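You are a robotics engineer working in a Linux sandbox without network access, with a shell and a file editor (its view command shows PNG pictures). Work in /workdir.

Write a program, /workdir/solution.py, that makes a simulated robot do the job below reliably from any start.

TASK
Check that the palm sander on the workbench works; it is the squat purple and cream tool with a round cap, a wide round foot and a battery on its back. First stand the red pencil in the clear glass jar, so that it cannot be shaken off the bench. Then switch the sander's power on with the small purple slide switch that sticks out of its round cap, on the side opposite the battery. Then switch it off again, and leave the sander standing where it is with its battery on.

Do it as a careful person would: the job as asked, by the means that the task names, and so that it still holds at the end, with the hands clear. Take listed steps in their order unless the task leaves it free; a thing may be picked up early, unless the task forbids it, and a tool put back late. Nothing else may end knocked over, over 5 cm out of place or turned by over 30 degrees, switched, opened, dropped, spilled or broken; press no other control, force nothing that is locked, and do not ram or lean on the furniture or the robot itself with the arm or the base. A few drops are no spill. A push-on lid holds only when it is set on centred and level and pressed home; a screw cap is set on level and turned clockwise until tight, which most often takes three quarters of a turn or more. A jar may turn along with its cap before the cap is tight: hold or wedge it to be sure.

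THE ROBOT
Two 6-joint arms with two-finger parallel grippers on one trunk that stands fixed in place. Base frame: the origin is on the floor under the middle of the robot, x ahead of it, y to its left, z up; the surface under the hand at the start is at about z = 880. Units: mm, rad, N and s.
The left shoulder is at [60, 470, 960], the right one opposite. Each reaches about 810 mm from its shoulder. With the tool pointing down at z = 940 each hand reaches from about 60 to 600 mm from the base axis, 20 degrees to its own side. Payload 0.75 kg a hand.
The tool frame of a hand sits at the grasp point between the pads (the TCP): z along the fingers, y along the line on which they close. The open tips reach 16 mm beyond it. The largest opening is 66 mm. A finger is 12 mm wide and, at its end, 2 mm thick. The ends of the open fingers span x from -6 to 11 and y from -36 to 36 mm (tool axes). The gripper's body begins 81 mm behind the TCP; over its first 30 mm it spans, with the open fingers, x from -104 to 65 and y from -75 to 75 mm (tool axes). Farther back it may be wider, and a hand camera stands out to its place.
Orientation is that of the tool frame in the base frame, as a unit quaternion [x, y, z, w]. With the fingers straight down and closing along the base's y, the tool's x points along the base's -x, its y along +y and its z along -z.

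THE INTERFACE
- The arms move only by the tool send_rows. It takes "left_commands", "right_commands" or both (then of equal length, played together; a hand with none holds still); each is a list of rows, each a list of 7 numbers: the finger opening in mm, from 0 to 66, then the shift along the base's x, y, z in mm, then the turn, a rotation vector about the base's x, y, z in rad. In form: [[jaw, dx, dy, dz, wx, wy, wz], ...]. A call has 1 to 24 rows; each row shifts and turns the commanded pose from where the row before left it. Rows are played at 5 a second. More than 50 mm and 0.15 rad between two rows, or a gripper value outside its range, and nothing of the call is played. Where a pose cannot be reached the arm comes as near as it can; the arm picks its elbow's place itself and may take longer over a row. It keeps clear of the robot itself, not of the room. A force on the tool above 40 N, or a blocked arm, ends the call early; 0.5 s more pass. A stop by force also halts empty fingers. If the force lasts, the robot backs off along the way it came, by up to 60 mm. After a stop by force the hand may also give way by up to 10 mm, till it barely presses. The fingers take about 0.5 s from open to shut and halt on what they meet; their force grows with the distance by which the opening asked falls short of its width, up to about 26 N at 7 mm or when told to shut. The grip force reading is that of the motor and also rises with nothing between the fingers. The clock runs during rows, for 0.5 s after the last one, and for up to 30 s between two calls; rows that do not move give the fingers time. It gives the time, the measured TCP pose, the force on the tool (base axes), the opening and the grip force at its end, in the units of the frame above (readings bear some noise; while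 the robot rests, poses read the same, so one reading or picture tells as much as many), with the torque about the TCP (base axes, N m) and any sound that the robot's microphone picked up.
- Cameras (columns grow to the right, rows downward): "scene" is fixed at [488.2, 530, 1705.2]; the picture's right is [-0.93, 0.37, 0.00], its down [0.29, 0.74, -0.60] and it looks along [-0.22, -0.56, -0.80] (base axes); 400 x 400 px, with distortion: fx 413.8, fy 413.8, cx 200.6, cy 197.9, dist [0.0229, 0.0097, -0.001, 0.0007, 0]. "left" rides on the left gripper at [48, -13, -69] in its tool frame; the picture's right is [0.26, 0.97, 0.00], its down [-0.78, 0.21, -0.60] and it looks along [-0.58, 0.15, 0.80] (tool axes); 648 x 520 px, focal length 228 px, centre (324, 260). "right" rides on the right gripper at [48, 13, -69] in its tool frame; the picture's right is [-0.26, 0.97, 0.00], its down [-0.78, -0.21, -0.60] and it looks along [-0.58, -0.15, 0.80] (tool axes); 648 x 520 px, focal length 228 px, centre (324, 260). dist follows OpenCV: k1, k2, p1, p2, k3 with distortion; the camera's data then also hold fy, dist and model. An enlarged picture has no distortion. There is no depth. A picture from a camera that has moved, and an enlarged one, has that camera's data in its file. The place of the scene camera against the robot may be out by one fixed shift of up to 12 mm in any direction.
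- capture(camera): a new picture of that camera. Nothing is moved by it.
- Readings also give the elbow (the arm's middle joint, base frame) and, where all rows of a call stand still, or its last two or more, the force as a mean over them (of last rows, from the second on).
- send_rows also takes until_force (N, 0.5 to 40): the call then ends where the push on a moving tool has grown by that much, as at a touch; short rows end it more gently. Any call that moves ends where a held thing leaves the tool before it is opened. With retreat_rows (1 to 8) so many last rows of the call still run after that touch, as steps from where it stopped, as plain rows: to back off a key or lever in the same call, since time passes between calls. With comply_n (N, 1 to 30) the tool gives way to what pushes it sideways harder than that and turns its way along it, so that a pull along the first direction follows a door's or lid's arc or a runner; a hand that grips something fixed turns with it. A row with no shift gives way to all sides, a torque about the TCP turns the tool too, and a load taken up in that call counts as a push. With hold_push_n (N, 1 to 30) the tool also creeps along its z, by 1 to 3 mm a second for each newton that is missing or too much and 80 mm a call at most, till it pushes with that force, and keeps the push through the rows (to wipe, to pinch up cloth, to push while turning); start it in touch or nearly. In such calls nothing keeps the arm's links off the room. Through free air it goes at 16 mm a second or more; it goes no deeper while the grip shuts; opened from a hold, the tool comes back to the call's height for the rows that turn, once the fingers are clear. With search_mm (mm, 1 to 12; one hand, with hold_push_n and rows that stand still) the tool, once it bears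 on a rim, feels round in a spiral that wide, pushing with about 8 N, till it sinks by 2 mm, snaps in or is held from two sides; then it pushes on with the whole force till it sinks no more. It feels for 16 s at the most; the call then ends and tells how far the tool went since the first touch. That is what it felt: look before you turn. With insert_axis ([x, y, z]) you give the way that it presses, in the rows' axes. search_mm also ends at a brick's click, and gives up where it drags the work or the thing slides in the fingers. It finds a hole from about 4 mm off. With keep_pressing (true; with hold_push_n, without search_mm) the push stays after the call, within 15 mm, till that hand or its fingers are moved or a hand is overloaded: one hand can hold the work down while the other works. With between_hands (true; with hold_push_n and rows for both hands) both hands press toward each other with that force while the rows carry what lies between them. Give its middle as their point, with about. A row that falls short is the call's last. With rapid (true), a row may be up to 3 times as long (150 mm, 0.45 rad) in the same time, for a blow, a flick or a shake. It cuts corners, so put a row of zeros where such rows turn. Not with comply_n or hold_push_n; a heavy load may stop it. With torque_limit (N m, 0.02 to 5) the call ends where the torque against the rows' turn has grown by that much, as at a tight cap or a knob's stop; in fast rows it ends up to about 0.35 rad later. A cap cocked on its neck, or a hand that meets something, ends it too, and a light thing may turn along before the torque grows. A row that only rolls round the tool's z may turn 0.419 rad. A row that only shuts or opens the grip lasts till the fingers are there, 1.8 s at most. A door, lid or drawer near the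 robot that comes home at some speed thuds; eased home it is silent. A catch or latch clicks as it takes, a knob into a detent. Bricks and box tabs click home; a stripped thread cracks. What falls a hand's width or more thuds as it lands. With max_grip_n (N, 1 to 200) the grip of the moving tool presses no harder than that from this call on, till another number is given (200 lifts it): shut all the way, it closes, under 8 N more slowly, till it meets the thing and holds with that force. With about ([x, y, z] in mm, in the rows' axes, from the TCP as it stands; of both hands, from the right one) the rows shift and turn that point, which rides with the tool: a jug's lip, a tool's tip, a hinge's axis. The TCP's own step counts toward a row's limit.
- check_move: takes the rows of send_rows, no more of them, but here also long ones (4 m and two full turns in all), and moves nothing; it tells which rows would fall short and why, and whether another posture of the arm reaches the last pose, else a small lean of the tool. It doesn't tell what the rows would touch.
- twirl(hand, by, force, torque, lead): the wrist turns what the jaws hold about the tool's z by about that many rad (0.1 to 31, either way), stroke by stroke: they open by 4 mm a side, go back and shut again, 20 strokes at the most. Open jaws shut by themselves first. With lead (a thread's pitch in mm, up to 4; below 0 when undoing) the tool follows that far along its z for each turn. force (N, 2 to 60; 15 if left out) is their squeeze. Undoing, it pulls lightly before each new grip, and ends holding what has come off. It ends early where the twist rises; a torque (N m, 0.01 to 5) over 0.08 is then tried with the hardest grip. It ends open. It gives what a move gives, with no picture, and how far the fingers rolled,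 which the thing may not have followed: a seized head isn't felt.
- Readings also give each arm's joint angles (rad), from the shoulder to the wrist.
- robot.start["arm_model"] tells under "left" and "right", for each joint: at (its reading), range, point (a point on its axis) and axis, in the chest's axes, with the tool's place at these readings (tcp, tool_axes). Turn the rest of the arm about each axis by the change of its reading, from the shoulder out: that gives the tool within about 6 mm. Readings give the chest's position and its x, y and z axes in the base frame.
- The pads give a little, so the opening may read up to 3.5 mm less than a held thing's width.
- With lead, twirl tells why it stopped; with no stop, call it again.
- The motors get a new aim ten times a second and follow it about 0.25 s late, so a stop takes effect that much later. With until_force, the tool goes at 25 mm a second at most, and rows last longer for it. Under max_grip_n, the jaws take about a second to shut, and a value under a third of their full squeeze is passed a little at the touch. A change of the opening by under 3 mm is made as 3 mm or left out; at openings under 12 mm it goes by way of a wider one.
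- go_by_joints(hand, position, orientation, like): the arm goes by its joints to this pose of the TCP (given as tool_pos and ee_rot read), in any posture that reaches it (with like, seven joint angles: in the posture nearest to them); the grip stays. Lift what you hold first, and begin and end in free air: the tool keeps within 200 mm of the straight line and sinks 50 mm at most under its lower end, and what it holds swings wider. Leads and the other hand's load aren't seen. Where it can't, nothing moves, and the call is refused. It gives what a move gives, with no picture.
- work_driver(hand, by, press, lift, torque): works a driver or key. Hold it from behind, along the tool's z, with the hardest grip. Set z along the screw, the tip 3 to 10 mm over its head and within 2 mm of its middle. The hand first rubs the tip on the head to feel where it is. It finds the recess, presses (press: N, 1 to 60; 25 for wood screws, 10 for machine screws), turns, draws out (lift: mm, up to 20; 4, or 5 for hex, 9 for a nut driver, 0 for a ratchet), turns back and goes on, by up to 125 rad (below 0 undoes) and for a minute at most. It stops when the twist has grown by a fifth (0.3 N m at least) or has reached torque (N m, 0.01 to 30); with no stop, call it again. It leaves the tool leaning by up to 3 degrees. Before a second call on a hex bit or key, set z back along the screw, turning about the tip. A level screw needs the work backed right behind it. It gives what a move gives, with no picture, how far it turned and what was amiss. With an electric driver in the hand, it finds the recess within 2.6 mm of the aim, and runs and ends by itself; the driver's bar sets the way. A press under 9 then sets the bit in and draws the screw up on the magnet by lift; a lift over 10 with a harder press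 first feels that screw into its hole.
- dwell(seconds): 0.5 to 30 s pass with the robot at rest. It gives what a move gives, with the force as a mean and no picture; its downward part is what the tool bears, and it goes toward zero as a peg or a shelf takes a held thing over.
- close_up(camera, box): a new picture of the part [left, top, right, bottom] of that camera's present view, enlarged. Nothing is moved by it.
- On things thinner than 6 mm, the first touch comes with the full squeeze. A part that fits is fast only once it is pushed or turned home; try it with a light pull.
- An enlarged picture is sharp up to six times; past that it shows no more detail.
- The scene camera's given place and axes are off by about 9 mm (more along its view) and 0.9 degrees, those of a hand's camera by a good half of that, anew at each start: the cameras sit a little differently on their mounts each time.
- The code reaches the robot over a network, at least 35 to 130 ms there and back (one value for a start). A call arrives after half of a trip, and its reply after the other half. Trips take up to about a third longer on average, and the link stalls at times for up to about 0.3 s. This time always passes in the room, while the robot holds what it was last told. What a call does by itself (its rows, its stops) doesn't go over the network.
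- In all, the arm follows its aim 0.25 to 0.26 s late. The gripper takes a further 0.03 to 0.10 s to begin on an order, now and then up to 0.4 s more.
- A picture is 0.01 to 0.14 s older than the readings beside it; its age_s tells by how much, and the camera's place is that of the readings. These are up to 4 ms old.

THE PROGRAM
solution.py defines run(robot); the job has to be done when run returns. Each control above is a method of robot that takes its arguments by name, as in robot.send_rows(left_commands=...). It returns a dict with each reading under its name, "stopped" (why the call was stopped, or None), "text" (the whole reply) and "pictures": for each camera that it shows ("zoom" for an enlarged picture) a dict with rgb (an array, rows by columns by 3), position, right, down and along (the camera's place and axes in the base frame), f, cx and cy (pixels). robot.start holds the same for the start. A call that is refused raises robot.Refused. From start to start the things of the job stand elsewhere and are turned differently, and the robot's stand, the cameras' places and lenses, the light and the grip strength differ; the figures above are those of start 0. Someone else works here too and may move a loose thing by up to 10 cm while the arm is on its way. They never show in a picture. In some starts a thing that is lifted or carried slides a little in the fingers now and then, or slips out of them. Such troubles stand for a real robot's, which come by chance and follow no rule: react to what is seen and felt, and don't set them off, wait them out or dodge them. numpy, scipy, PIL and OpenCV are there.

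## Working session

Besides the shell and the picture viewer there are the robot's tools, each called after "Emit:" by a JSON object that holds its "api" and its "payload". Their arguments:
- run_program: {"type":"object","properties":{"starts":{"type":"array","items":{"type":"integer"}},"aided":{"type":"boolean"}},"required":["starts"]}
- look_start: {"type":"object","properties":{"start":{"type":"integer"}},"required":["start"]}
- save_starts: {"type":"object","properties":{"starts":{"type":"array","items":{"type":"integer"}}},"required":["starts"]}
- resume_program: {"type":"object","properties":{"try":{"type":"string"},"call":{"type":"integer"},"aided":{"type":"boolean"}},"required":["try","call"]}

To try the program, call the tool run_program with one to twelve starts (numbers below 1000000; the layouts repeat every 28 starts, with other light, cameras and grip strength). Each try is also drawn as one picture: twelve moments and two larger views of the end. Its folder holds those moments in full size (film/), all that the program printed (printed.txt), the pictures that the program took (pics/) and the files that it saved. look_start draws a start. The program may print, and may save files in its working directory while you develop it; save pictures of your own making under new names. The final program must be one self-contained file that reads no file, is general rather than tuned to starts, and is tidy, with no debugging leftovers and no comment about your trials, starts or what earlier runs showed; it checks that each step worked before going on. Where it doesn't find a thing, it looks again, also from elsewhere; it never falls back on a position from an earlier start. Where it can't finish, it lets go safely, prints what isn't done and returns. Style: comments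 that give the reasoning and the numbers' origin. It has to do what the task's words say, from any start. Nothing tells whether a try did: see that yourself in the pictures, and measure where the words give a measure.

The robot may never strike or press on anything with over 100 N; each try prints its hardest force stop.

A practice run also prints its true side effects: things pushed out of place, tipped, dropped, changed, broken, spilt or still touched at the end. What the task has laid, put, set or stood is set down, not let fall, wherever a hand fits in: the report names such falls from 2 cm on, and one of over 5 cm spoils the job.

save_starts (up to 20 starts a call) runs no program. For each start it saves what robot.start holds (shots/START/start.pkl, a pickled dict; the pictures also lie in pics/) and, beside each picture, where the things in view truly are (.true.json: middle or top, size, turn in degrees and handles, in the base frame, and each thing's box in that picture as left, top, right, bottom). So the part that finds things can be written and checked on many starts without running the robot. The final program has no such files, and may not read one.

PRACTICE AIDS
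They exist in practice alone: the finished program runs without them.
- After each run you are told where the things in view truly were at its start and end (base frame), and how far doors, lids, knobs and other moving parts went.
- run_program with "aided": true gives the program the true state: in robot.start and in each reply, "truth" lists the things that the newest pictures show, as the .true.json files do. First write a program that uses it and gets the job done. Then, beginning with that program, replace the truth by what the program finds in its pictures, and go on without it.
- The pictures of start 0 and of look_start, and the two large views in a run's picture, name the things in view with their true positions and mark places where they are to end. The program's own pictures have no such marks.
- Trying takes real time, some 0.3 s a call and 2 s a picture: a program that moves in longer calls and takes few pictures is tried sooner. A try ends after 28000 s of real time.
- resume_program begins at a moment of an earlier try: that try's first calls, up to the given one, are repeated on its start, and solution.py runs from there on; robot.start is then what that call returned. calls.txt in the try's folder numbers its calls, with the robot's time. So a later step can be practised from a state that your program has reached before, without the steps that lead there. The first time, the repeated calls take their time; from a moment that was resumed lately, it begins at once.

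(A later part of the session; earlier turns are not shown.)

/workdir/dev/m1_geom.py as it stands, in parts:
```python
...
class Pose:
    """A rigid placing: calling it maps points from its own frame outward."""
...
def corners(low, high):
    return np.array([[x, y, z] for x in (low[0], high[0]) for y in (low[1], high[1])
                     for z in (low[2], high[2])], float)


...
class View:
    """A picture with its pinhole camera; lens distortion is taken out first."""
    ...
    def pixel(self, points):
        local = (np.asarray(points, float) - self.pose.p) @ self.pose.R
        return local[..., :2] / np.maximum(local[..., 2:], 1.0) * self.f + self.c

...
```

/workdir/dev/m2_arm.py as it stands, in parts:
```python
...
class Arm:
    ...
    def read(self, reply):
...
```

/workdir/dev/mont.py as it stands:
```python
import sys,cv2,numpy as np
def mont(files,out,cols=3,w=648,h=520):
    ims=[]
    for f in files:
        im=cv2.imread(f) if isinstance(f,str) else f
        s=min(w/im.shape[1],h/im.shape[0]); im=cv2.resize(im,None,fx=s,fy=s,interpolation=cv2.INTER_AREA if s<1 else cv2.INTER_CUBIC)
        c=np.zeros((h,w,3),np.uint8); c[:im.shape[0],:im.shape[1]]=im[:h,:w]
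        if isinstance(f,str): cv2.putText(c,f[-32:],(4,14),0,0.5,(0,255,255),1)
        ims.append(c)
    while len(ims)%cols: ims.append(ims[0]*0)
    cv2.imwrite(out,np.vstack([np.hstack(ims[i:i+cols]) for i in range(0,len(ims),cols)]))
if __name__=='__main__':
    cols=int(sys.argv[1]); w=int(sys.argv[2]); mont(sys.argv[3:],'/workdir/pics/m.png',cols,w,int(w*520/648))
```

Emit:
{"api": "run_program", "payload": {"starts": [2], "aided": true}}

```text
start 2: the program ran to its end; ended at 37 s after 44 calls; force stops 0; side effects: none; picture: runs/008_start2/film.png
truly, at the start (base frame, mm): pencil middle [336.0, 248.0, 884.0], turned 168.0 degrees; glass brush jar middle [383.0, 84.0, 934.0], turned -15.0 degrees; sander switch middle [395.0, -125.0, 1002.0], slid to 0.0 (shut 0.0, open 9.0); four amp hour battery middle [400.0, -5.0, 972.0], turned -90.0 degrees; palm sander middle [402.0, -80.0, 951.0], turned -90.0 degrees; medium sanding disc middle [400.0, -80.0, 881.0], turned -90.0 degrees; purple driver bit middle [555.0, -184.0, 909.0], turned to -0.0 degrees (shut 0.0, open 360.0); coarse sanding disc middle [580.0, 365.0, 881.0], turned -95.0 degrees; thick pine board middle [590.0, 590.0, 897.0], turned -87.0 degrees; purple driver trigger middle [611.0, -136.0, 911.0], slid to -0.0 (shut 0.0, open 8.0)
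truly, at the end (base frame, mm): pencil middle [336.0, 248.0, 884.0], turned 168.0 degrees; glass brush jar middle [383.0, 84.0, 934.0], turned -15.0 degrees; sander switch middle [407.0, -125.0, 1002.0], slid to 9.0 (shut 0.0, open 9.0); palm sander middle [404.0, -80.0, 951.0], turned -89.0 degrees; four amp hour battery middle [400.0, -5.0, 972.0], turned -89.0 degrees; medium sanding disc middle [402.0, -80.0, 881.0], turned -89.0 degrees; purple driver bit middle [555.0, -184.0, 909.0], turned to -0.0 degrees (shut 0.0, open 360.0); purple driver trigger middle [611.0, -136.0, 911.0], slid to -0.0 (shut 0.0, open 8.0); impact driver middle [636.0, -126.0, 915.0], turned -90.0 degrees; four amp hour battery middle [629.0, -12.0, 917.0], turned -90.0 degrees; pine cleat middle [542.0, 160.0, 894.0], turned -90.0 degrees; five amp hour battery middle [713.0, 99.0, 906.0], turned 93.0 degrees; coarse sanding disc middle [580.0, 365.0, 881.0], turned -95.0 degrees; thick pine board middle [590.0, 590.0, 897.0], turned -87.0 degrees; battery charger middle [820.0, 30.0, 932.0], turned -90.0 degrees
truly, parts that move: sander switch slides from 0 (shut) to 9 (open) mm: 0 at the start, 0 to 9 on the way, 9 at the end; purple driver bit turns from 0 (shut) to 360 (open) degrees: -0 at the start, -0 to -0 on the way, -0 at the end; purple driver trigger slides from 0 (shut) to 8 (open) mm: -0 at the start, -0 to -0 on the way, -0 at the end; right workbench drawer slides from 0 (shut) to 380 (open) mm: 0 at the start, 0 to 0 on the way, 0 at the end; third cleat screw slides from 0 (shut) to 8 (open) mm: 8 at the start, 8 to 8 on the way, 8 at the end; middle workbench drawer slides from 0 (shut) to 380 (open) mm: 0 at the start, 0 to 0 on the way, 0 at the end; second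 cleat screw slides from 0 (shut) to 8 (open) mm: 8 at the start, 8 to 8 on the way, 8 at the end; first cleat screw slides from 0 (shut) to 8 (open) mm: 8 at the start, 8 to 8 on the way, 8 at the end
ander', [404.0, -80.0, 951.0], -89.0, None), ('sander switch', [407.0, -125.0, 1002.0], None, 9.0), ('pencil', [336.0, 248.0, 884.0], 168.0, None)] {'stopped': None, 'right_tool_pos': [407.6, -132.4, 1005.6], 'right_ft_force': [2.9, 2.7, 2.0], 'right_opening': 59.5, 'right_finger_force': 0.0} []
 None [('palm sander', [404.0, -80.0, 951.0], -89.0, None), ('sander switch', [407.0, -125.0, 1002.0], None, 9.0), ('pencil', [336.0, 248.0, 884.0], 168.0, None)] {'stopped': None} ['taken']
 32.1 [('palm sander', [404.0, -80.0, 951.0], -89.0, None), ('sander switch', [407.0, -125.0, 1002.0], None, 9.0), ('pencil', [336.0, 248.0, 884.0], 168.0, None)] {'stopped': None, 'right_tool_pos': [407.6, -132.5, 1005.5], 'right_ft_force': [2.3, 2.2, 2.3], 'right_opening': 59.5, 'right_finger_force': 0.0} []
 None [('palm sander', [404.0, -80.0, 951.0], -89.0, None), ('sander switch', [407.0, -125.0, 1002.0], None, 9.0), ('pencil', [336.0, 248.0, 884.0], 168.0, None)] {'stopped': None} ['taken']
 33.7 [('palm sander', [404.0, -80.0, 951.0], -89.0, None), ('sander switch', [407.0, -125.0, 1002.0], None, 9.0), ('pencil', [336.0, 248.0, 884.0], 168.0, None)] {'stopped': None, 'right_tool_pos': [407.6, -132.5, 1005.4], 'right_ft_force': [2.9, 2.0, 1.5], 'right_opening': 59.5, 'right_finger_force': 0.2} []
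 None [('palm sander', [404.0, -80.0, 951.0], -89.0, None), ('sander switch', [407.0, -125.0, 1002.0], None, 9.0), ('pencil', [336.0, 248.0, 884.0], 168.0, None)] {'stopped': None} ['taken']
 35.4 [('palm sander', [404.0, -80.0, 951.0], -89.0, None), ('sander switch', [407.0, -125.0, 1002.0], None, 9.0), ('pencil', [336.0, 248.0, 884.0], 168.0, None)] {'stopped': None, 'right_tool_pos': [407.4, -132.6, 1005.4], 'right_ft_force': [1.8, 1.8, 1.3], 'right_opening': 59.5, 'right_finger_force': 0.0} []
 None [('palm sander', [404.0, -80.0, 951.0], -89.0, None), ('sander switch', [407.0, -125.0, 1002.0], None, 9.0), ('pencil', [336.0, 248.0, 884.0], 168.0, None)] {'stopped': None} ['taken']
 37.0 [('palm sander', [404.0, -80.0, 951.0], -89.0, None), ('sander switch', [407.0, -125.0, 1002.0], None, 9.0), ('pencil', [336.0, 248.0, 884.0], 168.0, None)] {'stopped': None, 'right_tool_pos': [407.4, -132.6, 1005.3], 'right_ft_force': [1.2, 1.8, 2.1], 'right_opening': 59.5, 'right_finger_force': 0.0} []
 None [('palm sander', [404.0, -80.0, 951.0], -89.0, None), ('sander switch', [407.0, -125.0, 1002.0], None, 9.0), ('pencil', [336.0, 248.0, 884.0], 168.0, None)] {'stopped': None} ['taken']
```

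```bash
cd /workdir/runs/008_start2; grep -v -e '^left' -e '^chest' -e settle printed.txt | sed "s/, ('pencil[^]]*], [^)]*)//; s/'right_//g" | cut -c1-400
```

```text
calib [-1.35  3.4  -3.13] [-0.68  0.56  0.17] 0.2761602949844369
fit [399.77 -85.99 876.07] [ 0.08 -1.58  1.37] 0.25011790536126405 tip in sander [ 66.72  -2.11 178.51]
fit [399.68 -84.72 876.3 ] [ 0.11 -1.5   1.39] 0.16460379794060812 tip in sander [ 56.14  -3.63 134.81]
fit [399.75 -84.36 876.62] [ 0.14 -1.31  1.41] 0.13136211457436597 tip in sander [ 50.65  -4.88 119.2 ]
fit [399.88 -84.37 877.06] [ 0.14 -1.25  1.36] 0.1570705766408801 tip in sander [ 47.97  -4.86 112.06]
fit [399.62 -84.25 876.96] [ 0.14 -1.22  1.37] 0.14409446359414912 tip in sander [ 47.72  -3.47 112.29]
pinch 19.2 [('palm sander', [402.0, -80.0, 952.0], -90.0, None), ('sander switch', [396.0, -125.0, 1002.0], None, 0.3)] {'stopped': None, tool_pos': [396.8, -132.4, 1006.5], ft_force': [5.9, 5.1, -0.6], opening': 15.2, finger_force': 20.3} []
fit [399.93 -84.37 876.59] [ 0.06 -1.41  1.75] 0.10514892042633457 tip in sander [ 48.06  -4.42 112.7 ]
press 20.7 [('palm sander', [403.0, -80.0, 951.0], -90.0, None), ('sander switch', [396.0, -125.0, 1002.0], None, 0.5)] {'stopped': None, tool_pos': [397.0, -132.5, 1006.2], ft_force': [11.2, 8.2, 12.8], opening': 15.2, finger_force': 19.4} []
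time_s: 20.7
right_tool_pos: [397.0, -132.5, 1006.2]
right_ee_rot: [0.699, -0.692, -0.122, -0.131]
right_ft_force: [11.2, 8.2, 12.8]
right_mean force: [8.53, 6.62, 8.23]
right_moment: [-0.32, 0.46, 0.21]
right_opening: 15.2
right_finger_force: 19.4
right_joint angles: [0.674, 0.25, 0.0, 1.466, 0.291, 1.203, -0.983]
right_elbow: [162.9, -388.0, 1236.0]
right joints allow a turn about the tool's z of: [4.014, -1.92]
fit [399.74 -84.34 876.39] [ 0.06 -1.37  2.12] 0.10012786232466811 tip in sander [ 47.92  -4.14 112.67]
slide 21.6 [('palm sander', [403.0, -80.0, 951.0], -90.0, None), ('sander switch', [397.0, -125.0, 1002.0], None, 0.5)] {'stopped': None, tool_pos': [397.1, -132.5, 1006.3], ft_force': [-1.8, -0.6, 7.5], opening': 15.2, finger_force': 19.5} []
fit [399.74 -84.33 876.46] [ 0.03 -1.37  2.14] 0.11525364062298825 tip in sander [ 47.9   -4.14 112.7 ]
slide 22.5 [('palm sander', [403.0, -80.0, 951.0], -90.0, None), ('sander switch', [397.0, -125.0, 1002.0], None, 0.9)] {'stopped': None, tool_pos': [397.5, -132.6, 1006.3], ft_force': [-14.5, -8.6, 0.2], opening': 15.2, finger_force': 19.7} []
fit [400.07 -84.27 876.51] [-0.01 -1.33  2.67] 0.09675613136479018 tip in sander [ 47.9   -4.58 112.69]
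slide 23.5 [('palm sander', [403.0, -80.0, 951.0], -90.0, None), ('sander switch', [400.0, -125.0, 1001.0], None, 3.8)] {'stopped': None, tool_pos': [400.6, -132.6, 1005.9], ft_force': [-13.6, -8.1, 2.1], opening': 15.2, finger_force': 19.0} []
fit [400.55 -84.22 876.57] [ 0.06 -1.25  2.76] 0.1002162723070822 tip in sander [ 47.77  -1.85 112.33]
slide 24.4 [('palm sander', [402.0, -80.0, 951.0], -90.0, None), ('sander switch', [405.0, -125.0, 1001.0], None, 9.0)] {'stopped': None, tool_pos': [404.9, -132.7, 1005.3], ft_force': [-12.9, -10.0, 4.8], opening': 15.2, finger_force': 19.1} ['heard: click']
fit [399.85 -84.47 876.23] [ 0.1  -1.26  2.9 ] 0.1491471342891621 tip in sander [ 47.82   3.24 112.06]
slide 25.3 [('palm sander', [403.0, -80.0, 951.0], -90.0, None), ('sander switch', [405.0, -125.0, 1002.0], None, 9.0)] {'stopped': None, tool_pos': [405.6, -132.5, 1005.8], ft_force': [-18.6, -13.4, 5.4], opening': 15.2, finger_force': 19.1} []
fit [400.42 -84.26 876.82] [-0.03 -1.21  3.01] 0.14636254973595877 tip in sander [ 47.72   3.02 112.03]
slide 26.2 [('palm sander', [404.0, -80.0, 951.0], -89.0, None), ('sander switch', [407.0, -125.0, 1002.0], None, 9.0)] {'stopped': None, tool_pos': [407.5, -132.3, 1005.9], ft_force': [-21.7, -14.9, 6.4], opening': 15.2, finger_force': 19.9} []
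fit [401.55 -84.23 876.53] [-0.01 -1.24  4.01] 0.1633633841626131 tip in sander [ 47.7    3.03 112.4 ]
time_s: 26.2
right_tool_pos: [407.5, -132.3, 1005.9]
right_ee_rot: [0.701, -0.688, -0.126, -0.141]
right_ft_force: [-21.7, -14.9, 6.4]
right_moment: [0.06, -0.07, 0.12]
right_opening: 15.2
right_finger_force: 19.9
right_joint angles: [0.654, 0.265, 0.0, 1.447, 0.311, 1.194, -1.019]
right_elbow: [168.0, -387.0, 1233.9]
right joints allow a turn about the tool's z of: [4.014, -1.92]
 30.4 [('palm sander', [404.0, -80.0, 951.0], -89.0, None), ('sander switch', [407.0, -125.0, 1002.0], None, 9.0)] {'stopped': None, tool_pos': [407.6, -132.4, 1005.6], ft_force': [2.9, 2.7, 2.0], opening': 59.5, finger_force': 0.0} []
 None [('palm sander', [404.0, -80.0, 951.0], -89.0, None), ('sander switch', [407.0, -125.0, 1002.0], None, 9.0)] {'stopped': None} ['taken']
 32.1 [('palm sander', [404.0, -80.0, 951.0], -89.0, None), ('sander switch', [407.0, -125.0, 1002.0], None, 9.0)] {'stopped': None, tool_pos': [407.6, -132.5, 1005.5], ft_force': [2.3, 2.2, 2.3], opening': 59.5, finger_force': 0.0} []
 None [('palm sander', [404.0, -80.0, 951.0], -89.0, None), ('sander switch', [407.0, -125.0, 1002.0], None, 9.0)] {'stopped': None} ['taken']
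 33.7 [('palm sander', [404.0, -80.0, 951.0], -89.0, None), ('sander switch', [407.0, -125.0, 1002.0], None, 9.0)] {'stopped': None, tool_pos': [407.6, -132.5, 1005.4], ft_force': [2.9, 2.0, 1.5], opening': 59.5, finger_force': 0.2} []
 None [('palm sander', [404.0, -80.0, 951.0], -89.0, None), ('sander switch', [407.0, -125.0, 1002.0], None, 9.0)] {'stopped': None} ['taken']
 35.4 [('palm sander', [404.0, -80.0, 951.0], -89.0, None), ('sander switch', [407.0, -125.0, 1002.0], None, 9.0)] {'stopped': None, tool_pos': [407.4, -132.6, 1005.4], ft_force': [1.8, 1.8, 1.3], opening': 59.5, finger_force': 0.0} []
 None [('palm sander', [404.0, -80.0, 951.0], -89.0, None), ('sander switch', [407.0, -125.0, 1002.0], None, 9.0)] {'stopped': None} ['taken']
 37.0 [('palm sander', [404.0, -80.0, 951.0], -89.0, None), ('sander switch', [407.0, -125.0, 1002.0], None, 9.0)] {'stopped': None, tool_pos': [407.4, -132.6, 1005.3], ft_force': [1.2, 1.8, 2.1], opening': 59.5, finger_force': 0.0} []
 None [('palm sander', [404.0, -80.0, 951.0], -89.0, None), ('sander switch', [407.0, -125.0, 1002.0], None, 9.0)] {'stopped': None} ['taken']
```

```bash
cd /workdir/dev; cat > a4.py <<'E'
import pickle
exec(open('m1_geom.py').read())
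from mont import mont
log=pickle.load(open('../runs/006_start12/log.pkl','rb'))
B=[((-19,-75,-100),(25,75,-74)),((42,-25,-90),(66,0,-64)),((19,-19,-88),(45,-7,-76)),((-104,-26,-122),(-55,26,-86)),((-55,-12,-125),(-30,12,-100)),((-32,-22,-140),(25,22,-100))]
def fing(h,sg): return np.array([[x,sg*(h+y),z] for z,xs,ys in [(16,(-2,8),(0,1.6)),(-20,(-14.5,15),(3.3,17.7)),(-48,(-25,26),(6,25)),(-74,(-18,20),(8,27))] for x in xs for y in ys])
ims=[]
for tag,k,r in log:
    if k=='move': last=r
    if k=='scene' and tag[0]=='g':
        v=View(r['pictures']['zoom']); T=Pose(last['left_tool_pos'],Rotation.from_quat(last['left_ee_rot']).as_matrix())
        im=(255*(v.rgb/255.)**0.55).astype(np.uint8); im=cv2.resize(im,None,fx=1.6,fy=1.6,interpolation=cv2.INTER_CUBIC)[...,::-1].copy()
        for P in [corners(*b) for b in B]+[fing(33,1),fing(33,-1)]:
            u=v.pixel(T(P))*1.6+[17,28]
            cv2.polylines(im,[cv2.convexHull(u.astype(np.int32))],True,(0,255,0),1)
        ims.append(im)
mont(ims,'../pics/m.png',3,640,640)
E
python3 a4.py
```

```text
(no output)
```

View /workdir/pics/m.png

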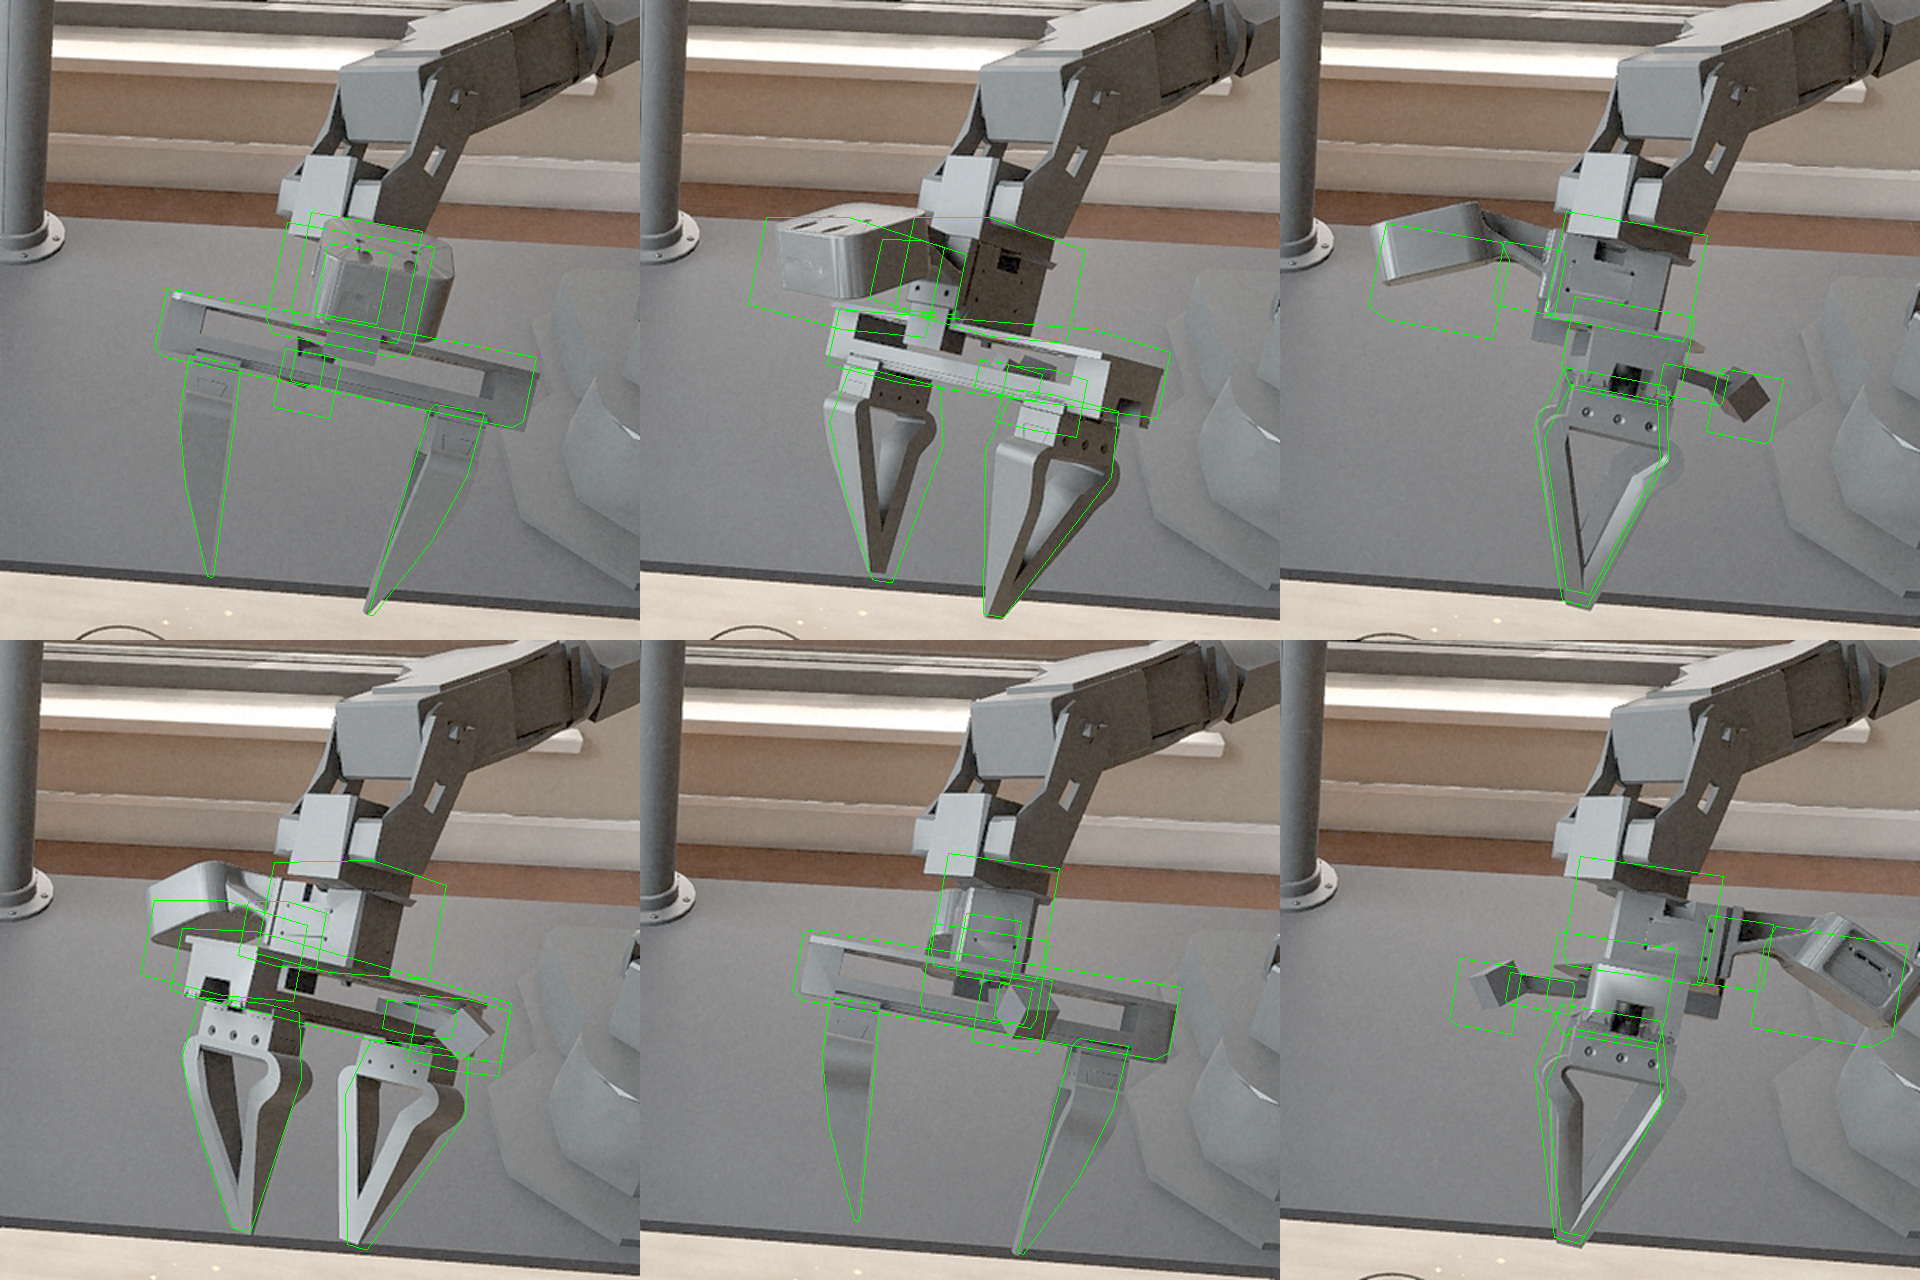

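```bash
cd /workdir; ls; ls dev runs; cat dev/m1_geom.py
```

```text
dev
pics
runs
shots
solution.py
start0
summ.py
dev:
a1.py
a2.py
a3.py
a4.py
base.py
devhead.py
e1.py
e2.py
e3.py
e4.py
e5.py
e_common.py
fit_finger.py
fit_sander.py
kin.py
m1_geom.py
m2_arm.py
mk4.py
mont.py
sander_fit.pkl
vis0.py

runs:
002_start1
004_start2
005_start2
006_start12
007_start2
008_start2
import cv2
import numpy as np
from scipy.ndimage import map_coordinates
from scipy.optimize import least_squares
from scipy.spatial.transform import Rotation

UP = np.array([0.0, 0.0, 1.0])
BENCH = 880.0  # height of the bench top, from the robot's description


class Trouble(Exception):
    """A step could not be done, or could not be seen to have worked."""


# ---------------------------------------------------------------- geometry


def unit(v):
    v = np.asarray(v, float)
    return v / np.linalg.norm(v, axis=-1, keepdims=True)


def rot(vector):
    return Rotation.from_rotvec(np.array(vector, float)).as_matrix()


def rotvec(matrix):
    return Rotation.from_matrix(matrix).as_rotvec()


def heading(angle):
    return np.array([np.cos(angle), np.sin(angle), 0.0])


def bearing(v):
    return float(np.arctan2(v[1], v[0]))


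class Pose:
    """A rigid placing: calling it maps points from its own frame outward."""

    def __init__(self, p=(0, 0, 0), R=np.eye(3)):
        self.p, self.R = np.array(p, float), np.array(R, float)

    def __call__(self, points):
        return np.asarray(points, float) @ self.R.T + self.p

    def __matmul__(self, other):
        return Pose(self(other.p), self.R @ other.R)

    def inverse(self):
        return Pose(-self.R.T @ self.p, self.R.T)

    def shifted(self, by):
        return Pose(self.p + by, self.R)

    def toward(self, other, share):
        turn = rotvec(other.R @ self.R.T)
        return Pose(self.p + share * (other.p - self.p), rot(share * turn) @ self.R)

    def gap(self, other):
        """Distance (mm) and angle (rad) to another pose."""
        return np.linalg.norm(other.p - self.p), np.linalg.norm(rotvec(other.R @ self.R.T))


def hand_facing(forward, lean):
    """Tool axes with the hand camera looking along `forward` (a level direction)
    and the fingers leaning `lean` rad from straight down toward it."""
    z = np.sin(lean) * forward - np.cos(lean) * UP
    y = np.cross(UP, forward)
    return np.column_stack([np.cross(y, z), y, z])


def rings(profile, count=72):
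    """Points on the solid of revolution with these (radius, height) corners."""
    a = np.linspace(0, 2 * np.pi, count, endpoint=False)
    return np.concatenate([np.column_stack([r * np.cos(a), r * np.sin(a), np.full(count, z)])
                           for r, z in profile])


def corners(low, high):
    return np.array([[x, y, z] for x in (low[0], high[0]) for y in (low[1], high[1])
                     for z in (low[2], high[2])], float)


def rounded_box(low, high, radius):
    ball = unit([[i, j, k] for i in (-1, 0, 1) for j in (-1, 0, 1) for k in (-1, 0, 1)
                 if i or j or k])
    core = corners(np.add(low, radius), np.subtract(high, radius))
    return (core[:, None] + radius * ball).reshape(-1, 3)


# ---------------------------------------------------------------- pictures


class View:
    """A picture with its pinhole camera; lens distortion is taken out first."""

    def __init__(self, picture):
        self.f = np.array([picture["f"], picture.get("fy", picture["f"])], float)
        self.c = np.array([picture["cx"], picture["cy"]], float)
        self.rgb = np.ascontiguousarray(picture["rgb"])
        if np.any(picture.get("dist", 0)):
            K = np.array([[self.f[0], 0, self.c[0]], [0, self.f[1], self.c[1]], [0, 0, 1]])
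            self.rgb = cv2.undistort(self.rgb, K, np.array(picture["dist"], float))
        self.size = np.array(self.rgb.shape[1::-1])
        axes = np.column_stack([picture["right"], picture["down"], picture["along"]])
        self.pose = Pose(picture["position"], Rotation.from_matrix(axes).as_matrix())

    def depth(self, points):
        return (np.asarray(points, float) - self.pose.p) @ self.pose.R[:, 2]

    def pixel(self, points):
        local = (np.asarray(points, float) - self.pose.p) @ self.pose.R
        return local[..., :2] / np.maximum(local[..., 2:], 1.0) * self.f + self.c

    def ray(self, pixels):
        xy = (np.asarray(pixels, float) - self.c) / self.f
        return unit(np.concatenate([xy, np.ones(xy.shape[:-1] + (1,))], -1) @ self.pose.R.T)

    def at_height(self, pixels, z):
        ray = self.ray(pixels)
        return self.pose.p + ray * (z - self.pose.p[2]) / np.minimum(ray[..., 2:], -1e-3)

    def holds(self, pixels, margin=0):
        return np.all((pixels >= margin) & (pixels <= self.size - 1 - margin), axis=-1)

    def smooth(self, sigma):
        return cv2.GaussianBlur(self.rgb.astype(np.float32), (0, 0), sigma)


def sample(image, pixels):
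    return map_coordinates(image, [pixels[..., 1], pixels[..., 0]], order=1, mode="nearest")
```

```bash
cd /workdir; cat dev/m2_arm.py; cat dev/devhead.py; cat dev/mk4.py
```

```text
# ---------------------------------------------------------------- the arms


class Chain:
    """Forward and inverse kinematics from robot.start["arm_model"]."""

    WEIGHT = np.array([1, 1, 1, 200, 200, 200.0])  # 1 rad counts as the hand's length

    def __init__(self, start, side):
        model = start["arm_model"][side]
        chest = Pose(start["chest position"], np.array(start["chest axes"], float).T)
        self.used = [i for i, axis in enumerate(model["axis"]) if np.any(axis)]
        self.at = np.array(model["at"])[self.used]
        self.low, self.high = np.array(model["range"])[self.used].T
        self.points = chest(np.array(model["point"])[self.used])
        self.axes = unit(np.array(model["axis"])[self.used] @ chest.R.T)
        tool_axes = Rotation.from_matrix(np.array(model["tool_axes"]).T).as_matrix()
        self.tool = chest @ Pose(model["tcp"], tool_axes)

    def forward(self, q):
        """The tool's pose, and a point and an axis for each joint."""
        link, points, axes = Pose(), [], []
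        turns = rot(self.axes * (q - self.at)[:, None])
        for point, axis, turn in zip(self.points, self.axes, turns):
            points.append(link(point))
            axes.append(link.R @ axis)
            link = link @ Pose(point - turn @ point, turn)
        return link @ self.tool, np.array(points), np.array(axes)

    def inverse(self, goal, q, rounds=30):
        """Damped least squares from q: the joint angles and the miss in mm."""
        for _ in range(rounds):
            tool, points, axes = self.forward(q)
            miss = np.r_[goal.p - tool.p, rotvec(goal.R @ tool.R.T)] * self.WEIGHT
            if np.linalg.norm(miss) < 0.02:
                break
            J = np.vstack([np.cross(axes, tool.p - points).T, axes.T]) * self.WEIGHT[:, None]
            step = np.linalg.solve(J.T @ J + 16 * np.eye(6), J.T @ miss)
            q = np.clip(q + step * min(1, 0.5 / np.abs(step).max()), self.low, self.high)
        return q, np.linalg.norm(miss)


class Arm:
    """One arm. Rows are steps of the commanded pose, so that pose is tracked here."""

    # How far each joint trails its command before it slips (rad), measured by
    # reversing in small steps; taken a little low so that it never overshoots.
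    DRAG = np.array([0.003, 0.013, 0.008, 0.002, 0.004, 0.002])

    def __init__(self, robot, side):
        self.robot, self.side = robot, side
        self.chain = Chain(robot.start, side)
        self.read(robot.start)
        self.home = self.command = self.pose
        self.jaw = 66.0
        self.bias = np.zeros(6)  # command less reading at the middle of each joint's drag
        self.mount = Pose()      # mends the camera's given place, in the tool frame

    def read(self, reply):
        self.reply = reply
        side = self.side
        self.pose = Pose(reply[side + "_tool_pos"],
                         Rotation.from_quat(reply[side + "_ee_rot"]).as_matrix())
        # The pose is read more finely than the joint angles are.
        joints = np.array(reply[side + "_joint angles"])[self.chain.used]
        self.q = self.chain.inverse(self.pose, joints)[0]
        self.opening = reply[side + "_opening"]

    def play(self, poses, jaw=None, **options):
        """Send one row for each commanded pose. True if nothing stopped it."""
        self.jaw = self.jaw if jaw is None else float(np.clip(jaw, 0, 66))
        for first in range(0, len(poses), 24):
            rows = []
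            for pose in poses[first:first + 24]:
                step = np.r_[pose.p - self.command.p, rotvec(pose.R @ self.command.R.T)]
                rows.append([self.jaw] + step.tolist())
                self.command = pose
            self.read(self.robot.send_rows(**{self.side + "_commands": rows}, **options))
            if self.reply["stopped"]:
                print('STOPPED', self.reply["text"])  # DEV
                self.command = self.chain.forward(self.q + self.bias)[0]
                return False
        return True

    def grip(self, jaw, rows=3, **options):
        return self.play([self.command] * rows, jaw, **options)

    def go(self, goal, stride=30.0, turn=0.1, jaw=None, **options):
        """Go straight until the *reading* is at the goal: each joint's command leads
        by its drag, the way it has to turn. `stride` is the mm per row (0.2 s)."""
        chain, start = self.chain, self.command
        distance, angle = self.pose.gap(goal)
        target = before = self.q
        for share in np.linspace(0, 1, int(max(distance / 40, angle / 0.2)) + 2)[1:]:
            before = target
            target, miss = chain.inverse(self.pose.toward(goal, share), target)
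        if miss > 3:
            raise Trouble("the %s hand cannot reach where it has to go" % self.side)
        lag = chain.inverse(start, self.q)[0] - self.q
        moving = np.abs(target - before) > 0.0007
        way = np.sign(target - before)
        lead = np.where(moving, self.bias + way * self.DRAG,
                        np.clip(lag, self.bias - self.DRAG / 2, self.bias + self.DRAG / 2))
        end = chain.forward(target + lead)[0]
        distance, angle = start.gap(end)
        count = int(max(distance / stride, angle / turn)) + 1
        poses = [start.toward(end, (i + 1) / count) for i in range(count)]
        if not self.play(poses + [end], jaw, **options):
            return False
        self.bias = np.where(moving, target + lead - self.q - way * self.DRAG, self.bias)
        return True

    def settle(self, goal, within=0.8, **options):
        """Go to the goal and mend what the soft joints leave over."""
        for _ in range(5):
            if not self.go(goal, **options):
                return False
            distance, angle = self.pose.gap(goal)
            print('   settle', self.side, np.round(self.pose.p - goal.p, 1), np.round(np.degrees(angle), 1), np.round(self.bias * 1000), self.reply[self.side + '_ft_force'])  # DEV
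            if distance < within and angle < 0.01 + within / 200:
                break
        return True

    def look(self, box=None):
        """A picture of the hand's camera, placed truly against the fingers."""
        if box is None:
            picture = self.robot.capture(camera=self.side)["pictures"][self.side]
        else:
            picture = self.robot.close_up(camera=self.side, box=box)["pictures"]["zoom"]
        view = View(picture)
        view.pose = self.pose @ self.mount @ self.pose.inverse() @ view.pose
        LOG.append((self.side, picture, self.reply, self.mount.p, self.mount.R))  # DEV
        return view
import pickle, time, traceback  # DEV
LOG = []  # DEV
import sys
def src(f):
    s=open(f).read().split("if __name__")[0].replace("exec(open('base.py').read()); exec(open('vis0.py').read())","").replace("from mont import mont","")
    return open('base.py').read()+open('vis0.py').read()+s
open('../solution.py','w').write(open('devhead.py').read()+open('m1_geom.py').read()+open('m2_arm.py').read()+'SRC_FS=%r\nSRC_FF=%r\n'%(src('fit_sander.py'),src('fit_finger.py'))+open(sys.argv[1]).read())
```

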